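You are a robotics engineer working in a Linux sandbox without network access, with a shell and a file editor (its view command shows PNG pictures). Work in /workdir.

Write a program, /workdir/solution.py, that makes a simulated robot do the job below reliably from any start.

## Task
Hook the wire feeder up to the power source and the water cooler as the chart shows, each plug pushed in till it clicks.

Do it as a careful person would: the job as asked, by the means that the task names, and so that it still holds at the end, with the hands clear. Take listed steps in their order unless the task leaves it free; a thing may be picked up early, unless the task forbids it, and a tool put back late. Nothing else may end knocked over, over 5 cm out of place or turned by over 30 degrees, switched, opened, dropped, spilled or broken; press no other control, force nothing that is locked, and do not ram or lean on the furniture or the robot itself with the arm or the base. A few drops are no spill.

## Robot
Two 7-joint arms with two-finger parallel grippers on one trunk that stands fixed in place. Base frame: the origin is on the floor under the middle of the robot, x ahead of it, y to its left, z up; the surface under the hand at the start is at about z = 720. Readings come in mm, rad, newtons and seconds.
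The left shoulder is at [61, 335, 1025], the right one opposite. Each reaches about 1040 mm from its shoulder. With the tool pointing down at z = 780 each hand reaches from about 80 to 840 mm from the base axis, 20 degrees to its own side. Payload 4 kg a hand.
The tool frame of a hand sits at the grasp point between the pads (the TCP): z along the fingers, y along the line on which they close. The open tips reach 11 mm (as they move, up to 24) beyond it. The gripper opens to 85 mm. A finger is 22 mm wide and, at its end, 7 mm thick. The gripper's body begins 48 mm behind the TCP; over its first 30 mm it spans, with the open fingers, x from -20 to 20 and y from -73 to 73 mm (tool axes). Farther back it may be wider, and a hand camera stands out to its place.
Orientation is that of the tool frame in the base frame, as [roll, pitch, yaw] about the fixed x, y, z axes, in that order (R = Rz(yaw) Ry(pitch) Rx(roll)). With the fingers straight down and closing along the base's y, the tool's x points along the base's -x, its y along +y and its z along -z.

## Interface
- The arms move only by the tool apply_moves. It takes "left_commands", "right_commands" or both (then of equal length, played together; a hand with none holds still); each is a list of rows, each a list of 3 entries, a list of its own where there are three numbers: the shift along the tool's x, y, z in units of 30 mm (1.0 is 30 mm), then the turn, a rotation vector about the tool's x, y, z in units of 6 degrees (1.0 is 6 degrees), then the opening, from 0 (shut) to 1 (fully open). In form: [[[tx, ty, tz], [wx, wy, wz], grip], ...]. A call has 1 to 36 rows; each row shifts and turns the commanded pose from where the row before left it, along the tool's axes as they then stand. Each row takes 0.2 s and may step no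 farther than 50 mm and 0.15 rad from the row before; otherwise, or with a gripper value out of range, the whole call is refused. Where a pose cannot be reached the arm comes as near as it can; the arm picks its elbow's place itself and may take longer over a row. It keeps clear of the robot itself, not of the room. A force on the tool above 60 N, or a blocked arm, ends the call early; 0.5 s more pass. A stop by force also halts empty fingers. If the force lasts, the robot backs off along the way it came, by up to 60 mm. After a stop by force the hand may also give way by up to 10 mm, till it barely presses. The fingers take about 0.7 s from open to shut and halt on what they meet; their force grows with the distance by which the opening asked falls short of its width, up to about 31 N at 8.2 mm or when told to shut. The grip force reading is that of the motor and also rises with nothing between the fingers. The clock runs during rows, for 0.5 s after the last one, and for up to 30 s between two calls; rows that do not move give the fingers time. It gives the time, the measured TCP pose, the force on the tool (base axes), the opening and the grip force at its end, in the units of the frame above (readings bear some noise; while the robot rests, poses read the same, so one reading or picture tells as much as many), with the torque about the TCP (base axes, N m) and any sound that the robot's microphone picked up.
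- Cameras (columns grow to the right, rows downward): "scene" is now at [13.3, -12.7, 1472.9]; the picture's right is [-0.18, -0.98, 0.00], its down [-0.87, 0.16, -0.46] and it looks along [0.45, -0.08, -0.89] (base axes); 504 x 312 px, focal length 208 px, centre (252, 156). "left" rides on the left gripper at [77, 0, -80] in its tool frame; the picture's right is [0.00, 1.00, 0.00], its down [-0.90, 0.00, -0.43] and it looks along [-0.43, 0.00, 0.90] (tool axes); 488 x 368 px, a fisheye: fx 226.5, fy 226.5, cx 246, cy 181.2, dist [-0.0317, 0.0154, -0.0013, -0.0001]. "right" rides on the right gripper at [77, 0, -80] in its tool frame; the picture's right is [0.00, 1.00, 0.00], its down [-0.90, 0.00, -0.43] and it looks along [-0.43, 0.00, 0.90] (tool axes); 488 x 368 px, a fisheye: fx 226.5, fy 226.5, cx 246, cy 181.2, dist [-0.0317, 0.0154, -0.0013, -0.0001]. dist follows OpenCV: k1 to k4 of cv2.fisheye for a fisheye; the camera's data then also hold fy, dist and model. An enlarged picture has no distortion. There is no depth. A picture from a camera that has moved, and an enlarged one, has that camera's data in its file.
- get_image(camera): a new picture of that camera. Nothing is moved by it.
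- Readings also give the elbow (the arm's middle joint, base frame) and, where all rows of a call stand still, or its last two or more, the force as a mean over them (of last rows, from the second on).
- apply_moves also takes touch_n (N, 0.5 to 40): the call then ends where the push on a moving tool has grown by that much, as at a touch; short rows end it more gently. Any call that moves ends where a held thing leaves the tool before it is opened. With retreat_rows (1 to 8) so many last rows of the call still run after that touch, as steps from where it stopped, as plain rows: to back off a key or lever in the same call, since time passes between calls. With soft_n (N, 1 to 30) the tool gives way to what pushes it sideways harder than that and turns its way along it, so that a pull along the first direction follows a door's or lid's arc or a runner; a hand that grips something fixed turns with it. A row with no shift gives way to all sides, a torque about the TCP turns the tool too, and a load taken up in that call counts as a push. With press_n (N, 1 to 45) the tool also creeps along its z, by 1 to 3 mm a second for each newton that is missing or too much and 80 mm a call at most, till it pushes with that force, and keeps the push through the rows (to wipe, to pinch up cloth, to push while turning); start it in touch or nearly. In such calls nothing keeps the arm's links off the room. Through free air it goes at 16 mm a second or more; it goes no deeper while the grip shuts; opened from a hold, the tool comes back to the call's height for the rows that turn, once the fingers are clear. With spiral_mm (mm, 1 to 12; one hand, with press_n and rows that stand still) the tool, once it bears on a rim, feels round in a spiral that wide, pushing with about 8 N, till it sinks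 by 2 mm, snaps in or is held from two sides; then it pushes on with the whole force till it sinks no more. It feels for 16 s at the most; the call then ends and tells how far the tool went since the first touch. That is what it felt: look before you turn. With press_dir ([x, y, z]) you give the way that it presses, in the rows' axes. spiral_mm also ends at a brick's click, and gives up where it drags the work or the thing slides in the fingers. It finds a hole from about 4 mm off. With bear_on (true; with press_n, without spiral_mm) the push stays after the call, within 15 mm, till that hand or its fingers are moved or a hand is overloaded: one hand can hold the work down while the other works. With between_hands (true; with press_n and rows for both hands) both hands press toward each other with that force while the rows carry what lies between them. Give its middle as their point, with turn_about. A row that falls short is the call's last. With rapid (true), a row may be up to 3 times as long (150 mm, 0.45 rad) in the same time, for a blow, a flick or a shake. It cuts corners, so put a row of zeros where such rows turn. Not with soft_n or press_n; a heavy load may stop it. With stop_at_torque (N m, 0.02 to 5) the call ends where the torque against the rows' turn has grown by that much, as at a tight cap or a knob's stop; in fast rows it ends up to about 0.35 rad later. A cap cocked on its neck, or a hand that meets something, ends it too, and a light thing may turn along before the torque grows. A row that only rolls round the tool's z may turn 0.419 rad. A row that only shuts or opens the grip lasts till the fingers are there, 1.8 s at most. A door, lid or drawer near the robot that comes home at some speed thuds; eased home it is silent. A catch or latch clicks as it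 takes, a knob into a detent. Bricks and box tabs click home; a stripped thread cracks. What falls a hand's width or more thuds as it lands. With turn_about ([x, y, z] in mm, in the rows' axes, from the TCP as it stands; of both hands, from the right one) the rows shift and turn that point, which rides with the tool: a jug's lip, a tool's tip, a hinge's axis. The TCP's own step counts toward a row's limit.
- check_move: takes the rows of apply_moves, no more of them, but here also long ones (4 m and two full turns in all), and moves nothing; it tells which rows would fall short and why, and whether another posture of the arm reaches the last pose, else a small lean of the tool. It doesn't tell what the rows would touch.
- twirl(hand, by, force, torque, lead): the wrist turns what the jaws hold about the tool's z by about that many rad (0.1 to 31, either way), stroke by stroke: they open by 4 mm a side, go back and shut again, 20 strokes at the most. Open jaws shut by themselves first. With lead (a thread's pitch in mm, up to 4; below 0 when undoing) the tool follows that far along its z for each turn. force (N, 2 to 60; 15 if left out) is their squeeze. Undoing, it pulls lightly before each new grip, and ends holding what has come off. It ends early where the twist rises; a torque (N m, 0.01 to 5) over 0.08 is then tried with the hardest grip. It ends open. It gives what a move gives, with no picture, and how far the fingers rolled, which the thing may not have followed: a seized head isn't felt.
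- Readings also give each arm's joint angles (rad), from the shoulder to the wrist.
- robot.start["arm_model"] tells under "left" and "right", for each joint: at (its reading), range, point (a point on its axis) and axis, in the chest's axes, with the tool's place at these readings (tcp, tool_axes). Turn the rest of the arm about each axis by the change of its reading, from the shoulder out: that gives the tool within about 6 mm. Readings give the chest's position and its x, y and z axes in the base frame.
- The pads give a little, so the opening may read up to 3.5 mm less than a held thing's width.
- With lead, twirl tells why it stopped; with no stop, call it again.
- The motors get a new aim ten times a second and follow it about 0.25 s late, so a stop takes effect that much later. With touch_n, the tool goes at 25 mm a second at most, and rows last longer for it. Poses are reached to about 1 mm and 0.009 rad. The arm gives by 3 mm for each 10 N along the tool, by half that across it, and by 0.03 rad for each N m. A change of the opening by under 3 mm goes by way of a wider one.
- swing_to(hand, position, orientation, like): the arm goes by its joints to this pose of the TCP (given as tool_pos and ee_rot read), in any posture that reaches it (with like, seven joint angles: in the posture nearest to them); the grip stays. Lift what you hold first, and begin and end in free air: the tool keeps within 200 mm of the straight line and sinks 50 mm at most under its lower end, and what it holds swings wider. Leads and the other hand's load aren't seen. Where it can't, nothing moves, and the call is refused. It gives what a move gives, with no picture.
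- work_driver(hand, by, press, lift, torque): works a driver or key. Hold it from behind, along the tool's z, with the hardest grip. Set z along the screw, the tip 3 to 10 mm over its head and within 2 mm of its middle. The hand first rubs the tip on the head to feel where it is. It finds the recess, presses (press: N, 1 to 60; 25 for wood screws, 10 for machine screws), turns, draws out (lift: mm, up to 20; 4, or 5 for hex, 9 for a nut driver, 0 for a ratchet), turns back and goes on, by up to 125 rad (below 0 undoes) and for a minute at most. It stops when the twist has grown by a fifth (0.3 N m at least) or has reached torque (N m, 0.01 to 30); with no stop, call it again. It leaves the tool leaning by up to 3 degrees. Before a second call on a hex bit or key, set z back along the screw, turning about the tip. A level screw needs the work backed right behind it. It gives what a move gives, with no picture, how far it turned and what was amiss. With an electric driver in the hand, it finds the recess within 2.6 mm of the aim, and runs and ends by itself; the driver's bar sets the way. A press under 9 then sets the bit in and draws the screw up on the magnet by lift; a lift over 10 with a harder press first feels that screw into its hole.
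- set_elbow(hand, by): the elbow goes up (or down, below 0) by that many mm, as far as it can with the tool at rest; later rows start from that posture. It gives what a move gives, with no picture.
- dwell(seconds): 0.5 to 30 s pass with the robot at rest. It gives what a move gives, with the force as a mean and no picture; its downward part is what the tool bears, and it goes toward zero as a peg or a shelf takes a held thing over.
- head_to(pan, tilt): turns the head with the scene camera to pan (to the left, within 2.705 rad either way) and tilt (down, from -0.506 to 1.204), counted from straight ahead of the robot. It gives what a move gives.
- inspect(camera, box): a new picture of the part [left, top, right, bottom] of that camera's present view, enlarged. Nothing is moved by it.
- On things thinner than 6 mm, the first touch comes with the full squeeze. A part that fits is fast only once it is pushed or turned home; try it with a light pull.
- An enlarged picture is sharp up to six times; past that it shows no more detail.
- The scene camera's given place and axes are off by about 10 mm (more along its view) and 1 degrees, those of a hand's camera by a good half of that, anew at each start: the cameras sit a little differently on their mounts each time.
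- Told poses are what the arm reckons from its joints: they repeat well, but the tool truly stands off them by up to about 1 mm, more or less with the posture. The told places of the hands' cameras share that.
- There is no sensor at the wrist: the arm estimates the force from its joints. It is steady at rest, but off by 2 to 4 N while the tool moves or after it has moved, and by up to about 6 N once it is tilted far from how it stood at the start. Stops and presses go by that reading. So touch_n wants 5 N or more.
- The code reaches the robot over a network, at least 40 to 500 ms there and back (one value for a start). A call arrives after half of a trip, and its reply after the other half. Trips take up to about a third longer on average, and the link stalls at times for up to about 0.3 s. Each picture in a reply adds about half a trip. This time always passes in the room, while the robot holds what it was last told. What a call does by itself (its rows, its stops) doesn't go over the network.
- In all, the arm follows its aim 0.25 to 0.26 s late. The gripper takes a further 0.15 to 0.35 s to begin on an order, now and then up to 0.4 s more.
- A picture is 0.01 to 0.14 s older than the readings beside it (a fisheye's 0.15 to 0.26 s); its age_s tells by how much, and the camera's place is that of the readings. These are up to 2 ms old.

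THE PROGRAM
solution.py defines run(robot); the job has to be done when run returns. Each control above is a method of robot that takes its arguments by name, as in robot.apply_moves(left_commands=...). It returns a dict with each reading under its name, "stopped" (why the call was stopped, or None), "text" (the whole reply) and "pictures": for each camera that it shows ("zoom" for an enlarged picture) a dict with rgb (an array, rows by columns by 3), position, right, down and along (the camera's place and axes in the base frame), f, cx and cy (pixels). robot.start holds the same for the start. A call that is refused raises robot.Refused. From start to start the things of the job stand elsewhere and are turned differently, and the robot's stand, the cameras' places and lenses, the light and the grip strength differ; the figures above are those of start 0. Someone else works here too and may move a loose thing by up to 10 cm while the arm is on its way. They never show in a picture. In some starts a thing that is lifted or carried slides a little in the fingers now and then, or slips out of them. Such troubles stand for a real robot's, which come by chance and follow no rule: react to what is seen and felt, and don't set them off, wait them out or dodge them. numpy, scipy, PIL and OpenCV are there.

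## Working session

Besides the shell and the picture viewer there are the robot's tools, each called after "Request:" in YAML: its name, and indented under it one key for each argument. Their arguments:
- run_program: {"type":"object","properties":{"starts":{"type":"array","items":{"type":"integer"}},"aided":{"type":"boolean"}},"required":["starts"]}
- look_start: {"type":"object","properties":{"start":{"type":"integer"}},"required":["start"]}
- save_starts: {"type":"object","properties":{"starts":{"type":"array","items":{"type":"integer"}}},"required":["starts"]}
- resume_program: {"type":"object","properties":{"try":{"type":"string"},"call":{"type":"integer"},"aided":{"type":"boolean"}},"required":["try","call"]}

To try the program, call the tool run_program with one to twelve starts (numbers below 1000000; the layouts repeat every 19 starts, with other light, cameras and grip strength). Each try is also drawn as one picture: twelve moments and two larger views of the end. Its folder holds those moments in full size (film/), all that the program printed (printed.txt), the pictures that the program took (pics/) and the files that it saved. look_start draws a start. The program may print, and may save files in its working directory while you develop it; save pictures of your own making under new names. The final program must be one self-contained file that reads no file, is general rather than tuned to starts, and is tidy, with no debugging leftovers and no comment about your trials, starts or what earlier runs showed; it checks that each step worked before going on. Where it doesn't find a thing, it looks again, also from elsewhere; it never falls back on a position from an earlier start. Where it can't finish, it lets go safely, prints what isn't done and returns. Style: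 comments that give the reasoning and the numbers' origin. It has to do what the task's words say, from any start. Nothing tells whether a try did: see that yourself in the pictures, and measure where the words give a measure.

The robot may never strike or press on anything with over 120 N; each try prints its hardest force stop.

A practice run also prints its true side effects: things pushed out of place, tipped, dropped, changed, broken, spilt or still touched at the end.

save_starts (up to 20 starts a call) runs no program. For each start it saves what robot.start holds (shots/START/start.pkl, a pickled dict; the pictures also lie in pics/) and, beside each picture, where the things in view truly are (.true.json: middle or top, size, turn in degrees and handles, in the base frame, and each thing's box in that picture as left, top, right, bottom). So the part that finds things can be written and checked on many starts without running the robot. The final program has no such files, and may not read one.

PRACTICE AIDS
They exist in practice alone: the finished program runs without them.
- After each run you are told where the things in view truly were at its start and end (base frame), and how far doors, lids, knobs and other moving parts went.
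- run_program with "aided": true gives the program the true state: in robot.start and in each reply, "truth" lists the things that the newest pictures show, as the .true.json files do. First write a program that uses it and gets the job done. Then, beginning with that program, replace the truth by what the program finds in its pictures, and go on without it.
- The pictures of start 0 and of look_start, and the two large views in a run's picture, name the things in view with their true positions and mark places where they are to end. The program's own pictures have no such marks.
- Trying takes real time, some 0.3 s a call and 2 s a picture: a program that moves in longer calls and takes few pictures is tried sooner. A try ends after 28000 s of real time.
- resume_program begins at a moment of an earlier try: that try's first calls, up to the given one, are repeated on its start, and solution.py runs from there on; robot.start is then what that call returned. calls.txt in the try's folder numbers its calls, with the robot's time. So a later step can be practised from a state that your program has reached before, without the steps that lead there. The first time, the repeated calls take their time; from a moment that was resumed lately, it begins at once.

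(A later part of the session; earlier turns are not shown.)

View /workdir/v/a.png

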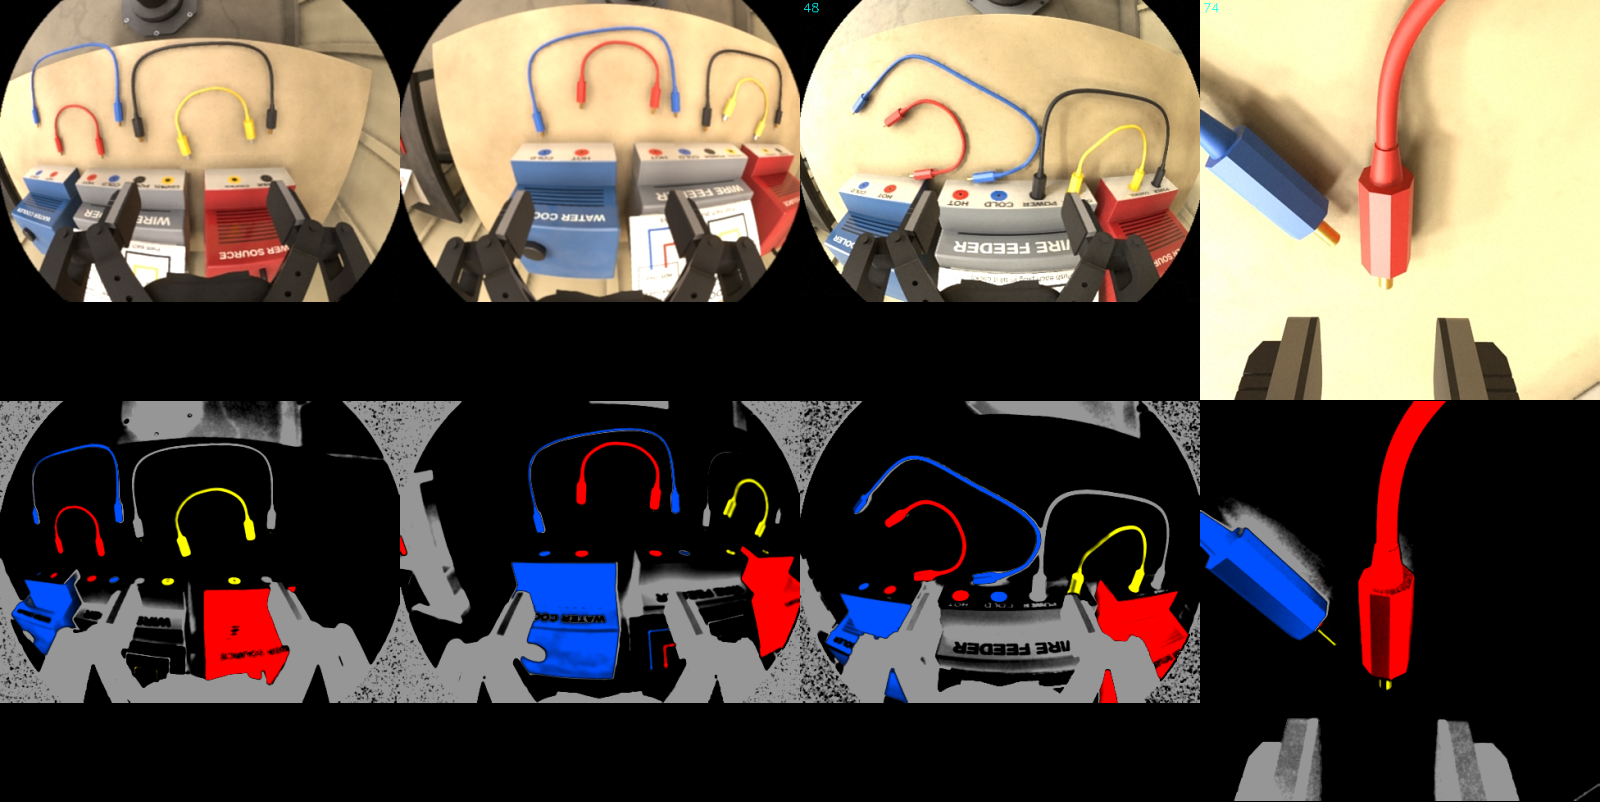

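```bash
cd /workdir; wc -l src/*.py; cat src/10_head.py src/20_view.py src/30_rings.py
```

```text
   31 src/05_dbg.py
   95 src/10_head.py
   59 src/20_view.py
  106 src/30_rings.py
  281 src/40_plugs.py
  157 src/50_arm.py
   67 src/60_survey.py
  230 src/70_plan.py
  216 src/80_act.py
  159 src/90_job.py
 1401 total
"""Hook the wire feeder up to the power source and the water cooler.

The chart joins like with like (POWER black, CONTROL yellow, COLD blue, HOT red), and every socket
is ringed in the colour of its lead.  The program

1. finds the eight rings with the head camera, then measures them with each hand's camera, which
   also tells how that camera really sits on its mount;
2. takes one plug at a time: looks for the loose plugs afresh (a lead moves whenever one of its ends
   is carried), grips the best placed one, measures how it sits in the fingers, and pushes it into
   its socket till it clicks;
3. looks at all the sockets once more, mends what is amiss, and draws the hands back.

Lengths are in mm, angles in rad, forces in N; places are in the base frame unless said otherwise.
"""
from collections import namedtuple
from itertools import product

import cv2
import numpy as np
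from scipy.optimize import least_squares
from scipy.spatial import cKDTree
from scipy.spatial.transform import Rotation

# ---------------------------------------------------------------------------------------------
# The equipment.  Its sizes were measured by triangulation in enlarged hand-camera pictures.
# ---------------------------------------------------------------------------------------------
BENCH_Z = 720.0          # nominal bench height, from the robot's description
SOCKET_UP = 50.0         # socket centres above the bench
LEDGE_UP = 80.0          # top of the ledge that carries the socket panel
LEDGE_DEPTH = 60.0       # from the panel back to the machine's tall front
RING_RADIUS = 14.3

# For each machine: its middle's offset to the left of the feeder's (a guide for the search only),
# and its sockets with their offsets to the left of its own middle.
MACHINES = {
    'power source': (300.0, {'black': 40.0, 'yellow': -40.0}),
    'wire feeder': (0.0, {'yellow': 105.0, 'black': 35.0, 'blue': -35.0, 'red': -105.0}),
    'water cooler': (-300.0, {'red': 40.0, 'blue': -40.0}),
}

# The chart: each lead with the machines that it joins (left one first), the hand on that side, and
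# the radii of its plug's body (to the corners) and pin.
Lead = namedtuple('Lead', 'machines hand radius pin_radius')
LEADS = {
    'yellow': Lead(('power source', 'wire feeder'), 'left', 11.0, 5.5),
    'black': Lead(('power source', 'wire feeder'), 'left', 12.0, 4.5),
    'red': Lead(('wire feeder', 'water cooler'), 'right', 10.0, 3.0),
    'blue': Lead(('wire feeder', 'water cooler'), 'right', 10.0, 3.0),
}

# A plug is an eight-sided body with a pin in front and a conical boot behind.
TO_FLATS = np.cos(np.pi / 8)
HALF_BODY = 21.0
PIN_LENGTH = 14.0
BOOT_LENGTH = 14.0
CABLE_RADIUS = 4.0

UP = np.array([0.0, 0.0, 1.0])
CAMERA_IN_TOOL = np.array([77.0, 0.0, -80.0])
FINGERS_DOWN = np.diag([-1.0, 1.0, -1.0])     # the hand's camera is then on the robot's side


def unit(v):
    return v / np.linalg.norm(v, axis=-1, keepdims=True)


def turned(yaw, rise=0.0, roll=0.0):
    """The frame whose x heads by yaw, climbs by rise, and is rolled about itself by roll."""
    return Rotation.from_euler('ZYX', [yaw, -rise, roll]).as_matrix()


def tool_frame(yaw=0.0, rise=0.0, roll=0.0):
    """Fingers down, turned as a whole; with rise > 0 they point ahead and the wrist leans back."""
    return turned(yaw, rise, roll) @ FINGERS_DOWN


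def wrapped(angle, about=0.0):
    return (angle - about + np.pi) % (2 * np.pi) - np.pi + about


class Machine:
    """A socket panel: its middle at socket height, and the heading of its inward normal."""

    def __init__(self, name, middle, yaw=0.0):
        self.name, self.middle, self.yaw = name, np.array(middle, float), yaw
        self.offsets = MACHINES[name][1]

    @property
    def frame(self):
        return turned(self.yaw)

    def socket(self, colour):
        return self.middle + self.frame[:, 1] * self.offsets[colour]


# ---------------------------------------------------------------------------------------------
# Pictures
# ---------------------------------------------------------------------------------------------
class View:
    """A picture with its camera.  mount (shift, rotation vector; camera axes) corrects the told pose."""

    def __init__(self, picture, mount=None):
        self.rgb = np.asarray(picture['rgb'], np.float32)
        self.size = np.array(self.rgb.shape[1::-1])
        self.told_pos = np.array(picture['position'], float)
        u, _, vt = np.linalg.svd(np.array([picture['right'], picture['down'], picture['along']], float).T)
        self.told_axes = u @ vt
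        self.focal = np.array([picture['f'], picture.get('fy', picture['f'])])
        self.centre = np.array([picture['cx'], picture['cy']])
        self.fisheye = np.array(picture['dist']) if picture.get('model') == 'fisheye' else None
        self.remount(np.zeros(6) if mount is None else mount)

    def remount(self, mount):
        self.pos = self.told_pos + self.told_axes @ mount[:3]
        self.axes = self.told_axes @ Rotation.from_rotvec(mount[3:]).as_matrix()

    def project(self, points):
        q = (np.asarray(points) - self.pos) @ self.axes
        if self.fisheye is None:
            return q[..., :2] / np.maximum(q[..., 2:], 1e-3) * self.focal + self.centre
        radial = np.maximum(np.linalg.norm(q[..., :2], axis=-1, keepdims=True), 1e-9)
        angle = np.arctan2(radial, q[..., 2:])
        bent = angle * np.polyval([*self.fisheye[::-1], 1.0], angle ** 2)
        return q[..., :2] / radial * bent * self.focal + self.centre

    def shows(self, pixels, margin=2):
        inside = np.all((pixels > margin) & (pixels < self.size - margin), axis=-1)
        if self.fisheye is not None:         # the image circle ends about 1.05 rad off the axis
            inside &= np.linalg.norm((pixels - self.centre) / self.focal, axis=-1) < 1.0
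        return inside

    def sample(self, pixels, image=None):
        """Interpolated values of the picture, or of a map of its size; pixel centres are at +0.5."""
        image = self.rgb if image is None else image
        grid = np.clip(pixels - 0.5, -10, 2000).astype(np.float32)
        values = cv2.remap(image, grid.reshape(-1, grid.shape[-2], 2), None, cv2.INTER_LINEAR)
        return values.reshape(grid.shape[:-1] + image.shape[2:])

    def box_round(self, points):
        """The box for inspect that holds these points."""
        pixels = self.project(points).reshape(-1, 2)
        low = np.clip(pixels.min(0), 0, self.size - 30)
        high = np.clip(pixels.max(0), low + 30, self.size)
        return [int(v) for v in (*low, *high)]


def level_grid(xs, ys, z):
    return np.stack(np.broadcast_arrays(xs[:, None], ys[None, :], z), axis=-1).astype(float)


def corners(middle, half):
    return np.asarray(middle) + np.array(np.meshgrid(*[[-h, h] for h in half])).reshape(3, -1).T


# ---------------------------------------------------------------------------------------------
# Finding the sockets
# ---------------------------------------------------------------------------------------------
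# A ring's red, green and blue as parts of those of the white panel round it.
RING_TINT = {'black': (0.27, 0.27, 0.27), 'yellow': (0.98, 0.82, 0.30),
             'blue': (0.38, 0.55, 0.92), 'red': (1.00, 0.38, 0.33)}


def find_machine(view, name, near, reach, colours=tuple(LEADS)):
    """Search round near (+- reach in x and y) for the machine's rings of these colours; None if unseen.

    The picture is laid onto the level plane at socket height.  Seen from about 45 degrees above, a
    ring stays nearly round there, so each place is scored by its colour against its surround.
    """
    step, rim = 2.0, 140.0
    xs = near[0] + np.arange(-reach[0] - 30, reach[0] + 30.1, step)
    ys = near[1] + np.arange(-reach[1] - rim, reach[1] + rim + 0.1, step)
    flat = view.sample(view.project(level_grid(xs, ys, near[2])))
    dx, dy = np.mgrid[-12:13, -12:13] * step
    radius = np.hypot(dx, dy)

    def mean_over(mask):
        return cv2.filter2D(flat, -1, (mask / mask.sum()).astype(np.float32)) + 1.0

    ring = mean_over((radius > 5) & (radius < 11))
    band = (radius > 18) & (radius < 23)
    sides = [mean_over(band & (dy > 2 * abs(dx))), mean_over(band & (-dy > 2 * abs(dx))),
             mean_over(band & (-dx > abs(dy)))]          # the label stands on the fourth side
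    total = np.zeros(flat.shape[:2], np.float32)
    offsets = {colour: offset for colour, offset in MACHINES[name][1].items() if colour in colours}
    for colour, offset in offsets.items():
        misfit = np.max([np.sum((ring / side - RING_TINT[colour]) ** 2, -1) for side in sides], axis=0)
        score = np.exp(-misfit / 0.15).astype(np.float32)
        # Some slack, as a machine may stand askew and the camera's told place is rough.
        score = 0.8 * cv2.dilate(score, np.ones((7, 5), np.uint8)) + 0.2 * score
        total += np.roll(score, -round(offset / step), axis=1) / len(offsets)
    total[:, abs(ys - near[1]) > reach[1]] = 0
    i, j = np.unravel_index(np.argmax(total), total.shape)
    return Machine(name, [xs[i], ys[j], near[2]]) if total[i, j] > 0.55 else None


def measure_ring(view, guess, frame, reach=10):
    """The pixel of the centre of the ring near guess, from its outline; None unless it is seen whole."""
    across = frame[:, 1]
    span = np.arange(-17 - reach, 18 + reach)
    patch = view.project(guess + span[None, :, None] * across + span[:, None, None] * UP)
    if not view.shows(view.project(guess), margin=12):
        return None
    # The panel is bright in all three channels and every ring is dark in at least one.
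    template = (np.hypot(*np.mgrid[-17:18, -17:18]) > RING_RADIUS).astype(np.float32)
    match = cv2.matchTemplate(view.sample(patch).min(-1), template, cv2.TM_CCOEFF_NORMED)
    _, likeness, _, (col, row) = cv2.minMaxLoc(match)
    if likeness < 0.75:
        return None
    centre = guess + (col - reach) * across + (row - reach) * UP
    angles = np.linspace(0, 2 * np.pi, 48, endpoint=False)
    spokes = np.outer(np.cos(angles), across) + np.outer(np.sin(angles), UP)
    radii = RING_RADIUS + np.linspace(-3.5, 3.5, 29)
    basis = np.c_[np.cos(angles), np.sin(angles), np.ones_like(angles)]
    for _ in range(2):
        profile = view.sample(view.project(centre + spokes[:, None] * radii[:, None])).min(-1)
        inner, outer = profile[:, :3].mean(1), profile[:, -3:].mean(1)
        white = np.clip((profile - inner[:, None]) / np.maximum(outer - inner, 1)[:, None], 0, 1)
        edge = radii[-1] - 7.0 * white.mean(1)
        clear = outer - inner > 0.6 * np.median(outer - inner)
        if clear.sum() < 42:
            return None
        circle = np.linalg.lstsq(basis[clear], edge[clear], rcond=None)[0]
        centre = centre + circle[0] * across + circle[1] * UP
    return view.project(centre) if np.std((basis @ circle - edge)[clear]) < 0.4 else None


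def adjust(views, machines, mount):
    """Fit the camera's mount and the machines' poses to the rings seen in all the views.

    Returns the mount and the sightings that fit, as (view, machine, colour); the machines and the
    views are updated in place.
    """
    def apply(x):
        for view in views:
            view.remount(x[:6])
        for k, machine in enumerate(machines):
            machine.middle, machine.yaw = np.array([x[7 + 3 * k], x[8 + 3 * k], x[6]]), x[9 + 3 * k]

    start = np.r_[mount, machines[0].middle[2], np.ravel([[*m.middle[:2], m.yaw] for m in machines])]
    apply(start)
    seen = [(view, machine, colour, measure_ring(view, machine.socket(colour), machine.frame))
            for view in views for machine in machines for colour in machine.offsets]
    seen = [s for s in seen if s[3] is not None]
    if not seen:
        return mount, []

    def misfit(x):
        apply(x)
        pixels = [(view.project(machine.socket(colour)) - pixel) / 0.4 for view, machine, colour, pixel in seen]
        # What is known beforehand: a mount is off by about 6 mm (more along the view) and 0.6
        # degrees, the bench is near its told height, and the machines face the robot.
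        known = [x[:3] / [6, 6, 10], x[3:6] / 0.012, [(x[6] - BENCH_Z - SOCKET_UP) / 0.5], x[9::3] / 0.1,
                 (x[7:] - start[7:]) / 100]
        return np.concatenate(pixels + known)

    fit = least_squares(misfit, start, loss='soft_l1', f_scale=2.0, x_scale='jac')
    errors = np.linalg.norm(misfit(fit.x)[:2 * len(seen)].reshape(-1, 2), axis=1)
    return fit.x[:6], [s[:3] for s, error in zip(seen, errors) if error < 4]
```

```bash
cd /workdir; cat src/40_plugs.py src/50_arm.py
```

```text
# ---------------------------------------------------------------------------------------------
# Finding the plugs
# ---------------------------------------------------------------------------------------------
class Plug:
    """A plug's pose: the middle of its body, and a frame whose x points along the pin."""

    def __init__(self, colour, middle, frame, score=0.0):
        self.colour, self.middle, self.frame, self.score = colour, np.array(middle, float), frame, score
        self.radius = LEADS[colour].radius * TO_FLATS

    @property
    def axis(self):
        return self.frame[:, 0]

    @property
    def yaw(self):
        return np.arctan2(self.axis[1], self.axis[0])

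    @property
    def rise(self):
        return np.arcsin(self.axis[2])

    @property
    def tip(self):
        return self.middle + self.axis * (HALF_BODY + PIN_LENGTH)

    def place(self, local):
        return self.middle + np.asarray(local) @ self.frame.T

    def changed(self, x):
        """Shifted by x[:3] along its own axes, and turned by x[3:] about its own y and z."""
        turn = Rotation.from_rotvec([0, x[3], x[4]]).as_matrix()
        return Plug(self.colour, self.place(x[:3]), self.frame @ turn, self.score)


def ramp(value, low, high):
    return np.clip((value - low) / (high - low), 0, 1)


def bench_colour(rgb):
    """The colour of the tan bench, which fills most of every picture and so gives both the colour
    cast and the exposure.  In a bright picture its red is clipped, so blue has to give the exposure."""
    pixels = rgb[::3, ::3].reshape(-1, 3)
    r, g, b = pixels.T
    clipped = (r > 250) & (b > 0.5 * g) & (b < 0.9 * g)
    tan = (g / r > 0.70) & (g / r < 0.97) & (b / r > 0.42) & (b / r < 0.80) & (r > 0.4 * np.percentile(r, 95))
    plain = pixels[tan & ~clipped]
    cast = np.median(plain / plain[:, 2:], axis=0) if len(plain) > 200 else np.array([1.65, 1.38, 1.0])
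    level = np.percentile(b[tan | clipped], 65) if np.sum(tan | clipped) > 200 else np.percentile(r, 90) / cast[0]
    return (cast * level).astype(np.float32)


def colour_maps(view):
    """For each lead, how much each pixel looks like it (0 to 1), from its colour relative to the bench.

    On that scale the plugs are about: yellow (1.3, 1.25, 0.3), red (1.1, 0.38, 0.4), blue (0.32, 0.6,
    1.4), black (0.29, 0.31, 0.38).  Shade changes brightness but hardly the ratios used here.  The
    limits run midway between the colours measured on the plugs and on the bench.
    """
    if not hasattr(view, 'maps'):
        rgb = cv2.GaussianBlur(view.rgb, (0, 0), 0.7) + 3.0
        r, g, b = np.moveaxis(rgb / bench_colour(rgb), -1, 0)
        # Deep shade on the bench is as dark as the black lead, but warmer.
        dark = np.interp(b / r, [0.55, 0.8, 1.0, 1.15, 1.3], [0.2, 0.31, 0.41, 0.56, 0.62]).astype(np.float32)
        # A glint adds white, which is bluer than the bench, and burns out the plug's strongest channel.
        glint = ramp(rgb.max(-1), 215, 250)
        view.maps = {'yellow': ramp(b / g - 0.17 * glint, 0.7, 0.48) * ramp(g / r, 0.76, 0.85) * ramp(g, 0.22, 0.35),
                     'red': ramp(g / r - 0.25 * glint * ramp(b / g, 1.05, 1.2), 0.8, 0.6) * ramp(b / g, 0.65, 0.85) *
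                     ramp(r, 0.2, 0.35),
                     'blue': ramp(b / r, 1.7, 2.4) * ramp(b, 0.3, 0.5),
                     'black': ramp(r / dark, 1.15, 0.87) * ramp(b / r, 1.9, 1.55) * ramp(g / r, 0.7, 0.82)}
    return view.maps


def fingertip_reach(opening):
    """How far the tips reach beyond the TCP: they swing on an arc, from 11 mm (open) to 24 mm."""
    return 11.0 + np.sqrt(57.0 ** 2 - (opening / 2 - 6.5) ** 2) - 44.2


def hidden_by_hand(view):
    """The part of a hand camera's picture that its own gripper covers, a little oversize."""
    if not hasattr(view, 'covered'):
        mask = np.zeros(view.rgb.shape[:2], np.uint8)
        half, tip = view.opening / 2, fingertip_reach(view.opening)
        parts = [corners([0, 0, -70], [40, 75, 6])]
        for side in (-1, 1):
            pad = corners([0, side * (half + 5), tip - 18], [13, 7, 20])
            joint = corners([0, side * (half + 17), tip - 45], [16, 18, 10])
            knuckle = corners([0, side * 42, -70], [21, 33, 5])
            parts += [np.vstack([pad, joint]), np.vstack([joint, knuckle])]
        for part in parts:
            # Straight edges bend in a fisheye, so points between the corners are drawn too.
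            part = ((part[:, None] + part[None]) / 2).reshape(-1, 3)
            pixels = np.clip(view.project(view.tool_pos + part @ view.tool_frame.T), -5000, 5000)
            cv2.fillConvexPoly(mask, cv2.convexHull(pixels.astype(np.int32)), 1)
        view.covered = mask.astype(np.float32)
    return view.covered


def colour_at(views, colour, points):
    """The least likeness to the colour among the views that see each point (0 if none does).

    A view in which another lead shows there has no say, as that lead may just be in front.
    """
    least, seen_at_all = np.ones(points.shape[:-1], np.float32), np.zeros(points.shape[:-1], bool)
    for view in views:
        pixels, maps = view.project(points), colour_maps(view)
        hidden = hidden_by_hand(view) + sum(maps[other] for other in maps if other not in (colour, 'black'))
        seen = view.shows(pixels) & (view.sample(pixels, hidden) < 0.5)
        least = np.where(seen, np.minimum(least, view.sample(pixels, maps[colour])), least)
        seen_at_all |= seen
    return least * seen_at_all


def find_plugs(views, colour, xs, ys):
    """Rough poses of this colour's plugs over the grid xs, ys, the most plug-like first.

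    The views are laid onto level planes at several heights; only at a thing's own height do they
    agree.  A plug is a filled box there, clear on both sides, with its cable leaving at one end.
    """
    step, radius = xs[1] - xs[0], LEADS[colour].radius * TO_FLATS
    dx, dy = np.mgrid[-24:25, -24:25] * step
    yaws = np.arange(36) * np.pi / 18
    kernels = []
    for yaw in yaws:
        along, across = dx * np.cos(yaw) + dy * np.sin(yaw), abs(dy * np.cos(yaw) - dx * np.sin(yaw))
        body = abs(along) < HALF_BODY - 2
        parts = [(0.5, body & (across < radius / 2)), (0.5, body & (across >= radius / 2) & (across < radius - 1)),
                 (-0.5, body & (across > radius + 3) & (across < radius + 8)),
                 (-0.3, (along > HALF_BODY + 5) & (along < HALF_BODY + 22) & (across < 4)),
                 (-0.2, (along < -HALF_BODY - 5) & (along > -HALF_BODY - 14) & (across > 7) & (across < 14)),
                 (0.25, (along < -HALF_BODY - 3) & (along > -HALF_BODY - 20) & (across < 2.5))]
        kernels.append(sum(weight * part / part.sum() for weight, part in parts).astype(np.float32))
    heights = BENCH_Z + radius + np.array([0.0, 10, 20, 30, 40])
    scores = []
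    for z in heights:
        layer = colour_at(views, colour, level_grid(xs, ys, z))
        lying = 0.03 * (z == heights[0])         # where the views can't tell, a plug lies on the bench
        scores.append([cv2.filter2D(layer, -1, k, borderType=cv2.BORDER_CONSTANT) + lying for k in kernels])
    scores = np.array(scores)
    plugs = []
    while len(plugs) < 5:
        h, a, i, j = np.unravel_index(np.argmax(scores), scores.shape)
        if scores[h, a, i, j] < 0.62:
            break
        plugs.append(Plug(colour, [xs[i], ys[j], heights[h]], turned(yaws[a]), float(scores[h, a, i, j])))
        offset = (level_grid(xs, ys, heights[h]) - plugs[-1].middle) @ plugs[-1].frame
        scores[..., (abs(offset[..., 0]) < 36) & (abs(offset[..., 1]) < 15)] = 0
    return plugs


def outline(view, plug, rims, spacing):
    """Points (plug frame) along the outline of the convex body with these rims, and outward normals."""
    pixels = view.project(plug.place(rims))
    order = cv2.convexHull(pixels.astype(np.float32), returnPoints=False).ravel()
    points, normals = [], []
    for a, b in zip(order, np.roll(order, -1)):
        count = max(1, int(np.linalg.norm(rims[b] - rims[a]) / spacing))
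        normal = unit((pixels[b] - pixels[a])[::-1] * [1, -1] + 1e-9)
        normal *= np.sign(normal @ (pixels[a] - pixels.mean(0)))
        points += [rims[a] + (rims[b] - rims[a]) * t for t in (np.arange(count) + 0.5) / count]
        normals += [normal] * count
    return np.array(points), np.array(normals)


def prism(radius, first, last, sides, roll=0.0):
    angles = (np.arange(sides) + 0.5) * 2 * np.pi / sides + roll
    return np.array([(x, radius * np.cos(a), radius * np.sin(a)) for x in (first, last) for a in angles])


def find_edges(view, plug, points, normals, reach, of_body):
    """Where the picture's edge lies near each point along its normal, within reach mm.

    Gives the edge's pixel and a weight.  The body's outline has to have the lead's colour inside and
    something else outside; any other edge is just the steepest change of colour.
    """
    scale = view.focal[0] / np.linalg.norm(plug.middle - view.pos)         # pixels to a mm
    half = int(np.ceil(reach * scale)) + 3
    steps = np.arange(-half, half + 1.0)
    start = view.project(plug.place(points))
    lines = start[:, None] + steps[:, None] * normals[:, None]
    tangent = normals[:, None, ::-1] * [1, -1]
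    rgb = sum(view.sample(lines + k * tangent) for k in (-1, 0, 1)) / 3
    change = np.zeros(lines.shape[:2])
    change[:, 1:-1] = np.linalg.norm(rgb[:, 2:] - rgb[:, :-2], axis=-1)
    merit = change / (change + 12.0)
    if of_body:
        likeness = view.sample(lines, colour_maps(view)[plug.colour])
        merit *= np.clip(np.roll(likeness, 2, 1) - np.roll(likeness, -2, 1), 0, 1)
    merit *= np.exp(-0.5 * (steps / half) ** 2) * (abs(steps) <= half - 3)
    best = np.clip(merit.argmax(1), 3, 2 * half - 3)
    rows = np.arange(len(points))
    near = best[:, None] + np.arange(-2, 3)
    pull = change[rows[:, None], near] ** 2 + 1e-6
    edge = start + ((pull * steps[near]).sum(1) / pull.sum(1))[:, None] * normals
    return edge, ramp(merit[rows, best], 0.15, 0.5) * view.shows(edge)


def fit_plug(views, plug, slack, state='loose', roll=0.0):
    """Fit the plug's pose to its edges in the views; its score is then the part of them that fit.

    slack is the uncertainty of the given pose, as in Plug.changed.  A loose or seated plug is taken
    as round, as it may be rolled any way.  A held one is near enough for its corners to be used, and
    its pin and rear face too: they tell its pitch, which one view otherwise shows poorly.
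    """
    first, total, held = plug, np.zeros(5), state == 'held'
    radius = LEADS[plug.colour].radius
    body = prism(radius, -HALF_BODY, HALF_BODY, 8, roll) if held else prism(0.97 * radius, -HALF_BODY, HALF_BODY, 16)
    pin = prism(LEADS[plug.colour].pin_radius, HALF_BODY, HALF_BODY + PIN_LENGTH, 16)
    for reach in (7.0, 5.0, 3.0, 2.0, 1.2, 1.2):
        found = []
        for view in views:
            points, normals = outline(view, plug, body, 2.0)
            if held:                             # beside the pads the outline is lost in their shade
                clear = (points[:, 0] > HALF_BODY - 0.1) | (points[:, 0] < -13)
            else:
                clear = view.sample(view.project(plug.place(points))[None], hidden_by_hand(view))[0] < 0.5
            if state == 'seated':                # its front merges with the ring of the same colour
                clear &= points[:, 0] < 5
            groups = [(points[clear], normals[clear], True)]
            if held and reach <= 3:
                points, normals = outline(view, plug, pin, 1.5)
                past_body = cv2.convexHull(view.project(plug.place(body)).astype(np.float32))
                clear = np.array([cv2.pointPolygonTest(past_body, tuple(p), True) < -3
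                                  for p in view.project(plug.place(points))])
                groups.append((points[clear], normals[clear], False))
                points, normals = outline(view, plug, body[:8], 1.5)
                groups.append((points[points[:, 2] > 5], normals[points[:, 2] > 5], False))
            for points, normals, of_body in groups:
                if len(points):
                    found.append((view, points, normals, *find_edges(view, plug, points, normals, reach, of_body)))
        if not found:
            return Plug(first.colour, first.middle, first.frame)

        def distances(x):
            """From each model point to its edge, in mm at the plug."""
            trial = first.changed(x)
            return np.concatenate([np.sum((view.project(trial.place(points)) - edge) * normals, 1) *
                                   np.linalg.norm(trial.middle - view.pos) / view.focal[0]
                                   for view, points, normals, edge, _ in found])

        weights = np.concatenate([f[4] for f in found])
        noise = reach / (4 if held else 2)
        for _ in range(4):                       # Gauss-Newton, with stray edges weighted down
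            errors = distances(total)
            slope = np.array([(distances(total + d) - errors) / 1e-4 for d in np.eye(5) * 1e-4]).T
            trust = weights / (1 + (errors / noise) ** 2) ** 2 / noise ** 2
            prior = 1 / np.asarray(slack, float) ** 2
            total -= np.linalg.solve(slope.T @ (slope * trust[:, None]) + np.diag(prior),
                                     slope.T @ (trust * errors) + prior * total)
        plug = first.changed(total)
    plug.score = float(np.mean((weights > 0.3) / (1 + (distances(total) / (0.6 if held else 1.3)) ** 4)))
    return plug


def fit_loose(views, guess):
    """As fit_plug, but the plug is taken to lie flat on the bench unless the views speak against it."""
    free = fit_plug(views, guess, [10, 10, 10, 0.3, 0.3])
    # It is let down along the nearest camera's line of sight, so that it stays in place in that picture.
    sight = free.middle - min((view.pos for view in views), key=lambda pos: np.linalg.norm(pos - free.middle))
    middle = free.middle + sight * (BENCH_Z + free.radius + 0.3 - free.middle[2]) / sight[2]
    flat = fit_plug(views, Plug(free.colour, middle, turned(free.yaw)), [10, 10, 0.2, 0.01, 0.3])
    return free if free.score > flat.score + 0.08 and free.middle[2] > flat.middle[2] + 2.5 else flat


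def fit_held(view, guess):
    """As fit_plug, for a plug that the pads hold by its flats or its corners, and that may have slid."""
    def best_of(guesses, slack, rolls):
        return max((fit_plug([view], plug, slack, 'held', roll) for plug in guesses for roll in rolls),
                   key=lambda plug: plug.score)

    rolls = np.arange(4) * np.pi / 16
    best = best_of([guess], [4, 2, 1.5, 0.08, 0.015], rolls)
    if best.score < 0.7:
        others = [guess.changed(np.array([along, 0, up, pitch, 0]))
                  for along in (0, -8, 8) for up in (0, -5) for pitch in (0, -0.25, 0.25)]
        slid = best_of([best_of(others, [8, 2, 5, 0.25, 0.015], rolls[::2])], [8, 2, 5, 0.25, 0.015], rolls)
        best = slid if slid.score > best.score + 0.05 else best
    return best


# ---------------------------------------------------------------------------------------------
# The arms
# ---------------------------------------------------------------------------------------------
class Trouble(Exception):
    """A step didn't work; the text says what was seen or felt."""


# Two postures for a hand that points down, elbow up (both arms read alike), each with the yaws that
# it then reaches, counted outward.  In the second the last joint stands near its stop; in the first
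# the wrist is flipped over, which brings that joint to the middle of its range.
POSTURES = [([-0.7, 0.5, -1.1, 1.6, 0.5 - np.pi, -1.4, 2.6 - np.pi], (-1.6, 1.9)),
            ([-0.7, 0.5, -1.1, 1.6, 0.5, 1.4, 2.6], (-0.8, 1.9))]


class Arm:
    """One arm with its camera.  Rows are steps from the commanded pose, so that is kept as aim."""

    def __init__(self, robot, side):
        self.robot, self.side = robot, side
        self.outward = 1.0 if side == 'left' else -1.0
        self.colours = [colour for colour, lead in LEADS.items() if lead.hand == side]
        self.yaw_range = POSTURES[-1][1]
        self.mount = np.zeros(6)
        self.machines = {}               # as measured by this arm, in whose reckoning they are used
        self.heard_click = False
        self.read(robot.start)
        self.aim_here()
        self.grip = min(self.width / 85.0, 1.0)
        self.lens = robot.start['pictures'][side]
        self.lens_tool = self.pos, self.frame

    def read(self, reply):
        if self.side + '_tool_pos' in reply:
            self.pos = np.array(reply[self.side + '_tool_pos'], float)
            self.frame = Rotation.from_euler('xyz', reply[self.side + '_ee_rot']).as_matrix()
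            self.force = np.array(reply[self.side + '_force'], float)
            self.width = reply[self.side + '_gripper_width']
        for line in reply['text'].splitlines():
            self.heard_click |= line.startswith('heard') and ('snap' in line or 'click' in line)
        return reply

    @property
    def holding(self):
        return self.width > 85 * self.grip + 2

    def aim_here(self):
        self.aim_pos, self.aim_frame = self.pos, self.frame

    @staticmethod
    def angles(frame):
        """Inverse of tool_frame."""
        return Rotation.from_matrix(frame @ FINGERS_DOWN).as_euler('ZYX') * [1, -1, 1]

    def rows_through(self, poses, step):
        """Rows from the aim through the poses, and the pose after each row."""
        rows, path = [], []
        pos, frame = self.aim_pos, self.aim_frame
        for goal_pos, goal_frame in poses:
            first_pos, first, last = pos, self.angles(frame), self.angles(goal_frame)
            # Turns keep pace with shifts and stay under the 0.15 rad that a row may take.
            count = int(np.ceil(max(np.linalg.norm(goal_pos - pos) / step,
                                    np.abs(last - first).sum() / min(0.13, 0.02 + step / 200), 1e-6)))
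            for k in np.arange(1, count + 1) / count:
                next_pos = first_pos + k * (goal_pos - first_pos)
                next_frame = tool_frame(*(first + k * (last - first)))
                turn = Rotation.from_matrix(frame.T @ next_frame).as_rotvec()
                rows.append([(frame.T @ (next_pos - pos) / 30).tolist(), (turn / np.radians(6)).tolist(), self.grip])
                pos, frame = next_pos, next_frame
                path.append((pos, frame))
        return rows, path

    def play(self, rows, **options):
        reply = self.read(self.robot.apply_moves(**{self.side + '_commands': rows}, **options))
        dbg_move(self, reply, options)  #DBG
        return reply

    def move(self, *poses, step=30.0, **options):
        """Go through (place, frame) poses in straight lines, step mm to a row; gives why it stopped, if so."""
        rows, path = self.rows_through([(np.asarray(p, float), f) for p, f in poses], step)
        for k in range(0, len(rows), 36):
            stopped = self.play(rows[k:k + 36], **options)['stopped']
            self.aim_pos, self.aim_frame = path[:k + 36][-1]
            # After a stop, or a pose out of reach, the robot counts on from where the tool is.
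            if stopped or np.linalg.norm(self.pos - self.aim_pos) > 12 or self.twist_from(self.aim_frame) > 0.12:
                self.aim_here()
                return stopped or 'it fell short'
        return None

    def twist_from(self, frame):
        return Rotation.from_matrix(self.frame.T @ frame).magnitude()

    def travel(self, *poses, step=30.0, **options):
        """A move through free air, which has to arrive."""
        for _ in range(2):
            stopped = self.move(*poses, step=step, **options)
            if stopped:
                raise Trouble(f'the {self.side} hand was stopped on its way: {stopped}')
            if np.linalg.norm(self.pos - poses[-1][0]) < 2.0 and self.twist_from(poses[-1][1]) < 0.02:
                return                           # twice what poses are reached to
            self.aim_here()
            poses = poses[-1:]

    def press(self, direction, force, **options):
        """Stand and push along a direction for 2.4 s."""
        self.play([[[0, 0, 0], [0, 0, 0], self.grip]] * 12, press_n=force,
                  press_dir=(self.aim_frame.T @ direction).tolist(), **options)
        self.aim_here()

    def set_opening(self, width):
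        self.grip = float(np.clip(width / 85.0, 0, 1))
        self.play([[[0, 0, 0], [0, 0, 0], self.grip]])

    def look(self, around=None):
        """A picture from the hand: the whole view, or an enlarged one that holds the given points."""
        if around is None:
            reply = self.robot.get_image(camera=self.side)
        else:
            pos, frame = self.lens_tool
            as_at_start = (np.asarray(around) - self.pos) @ self.frame @ frame.T + pos
            box = View(self.lens, self.mount).box_round(as_at_start)
            reply = self.robot.inspect(camera=self.side, box=box)
        self.read(reply)
        view = View(reply['pictures'][self.side if around is None else 'zoom'], self.mount)
        view.tool_pos, view.tool_frame, view.opening = self.pos, self.frame, self.width
        dbg_view(self, view, reply)  #DBG
        return view

    def raised(self, height):
        """The present pose, lifted to at least this height above the bench."""
        return np.array([*self.aim_pos[:2], max(self.aim_pos[2], BENCH_Z + height)]), self.aim_frame

    def take_posture(self):
        """Swing into the best posture that the robot finds a way to, high up and back from the machines."""
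        self.move(([380, 350 * self.outward, BENCH_Z + 360], tool_frame()))
        orientation = Rotation.from_matrix(tool_frame()).as_euler('xyz').tolist()
        for like, yaw_range in POSTURES:
            for x, y, up in [(380, 400, 360), (380, 280, 360), (300, 330, 300), (400, 330, 440)]:
                try:
                    reply = self.robot.swing_to(hand=self.side, position=[x, y * self.outward, BENCH_Z + up],
                                                orientation=orientation, like=like)
                except self.robot.Refused:
                    dbg('swing refused', self.side, x, y, up)  #DBG
                    continue
                self.read(reply)
                self.aim_here()
                dbg('swung', self.side, np.array(reply[self.side + '_joint angles']), reply['time'], reply['stopped'])  #DBG
                if np.all(abs(np.array(reply[self.side + '_joint angles'][4:]) - like[4:]) < 1.3):
                    self.yaw_range = yaw_range
                    return

    def park(self):
        """Up, then back to its own side: out of the head camera's view and of the other arm's way."""
        for height in (180, 300):
            if not self.move(self.raised(height), ([380, 430 * self.outward, BENCH_Z + 270], tool_frame()), step=40):
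                return
```

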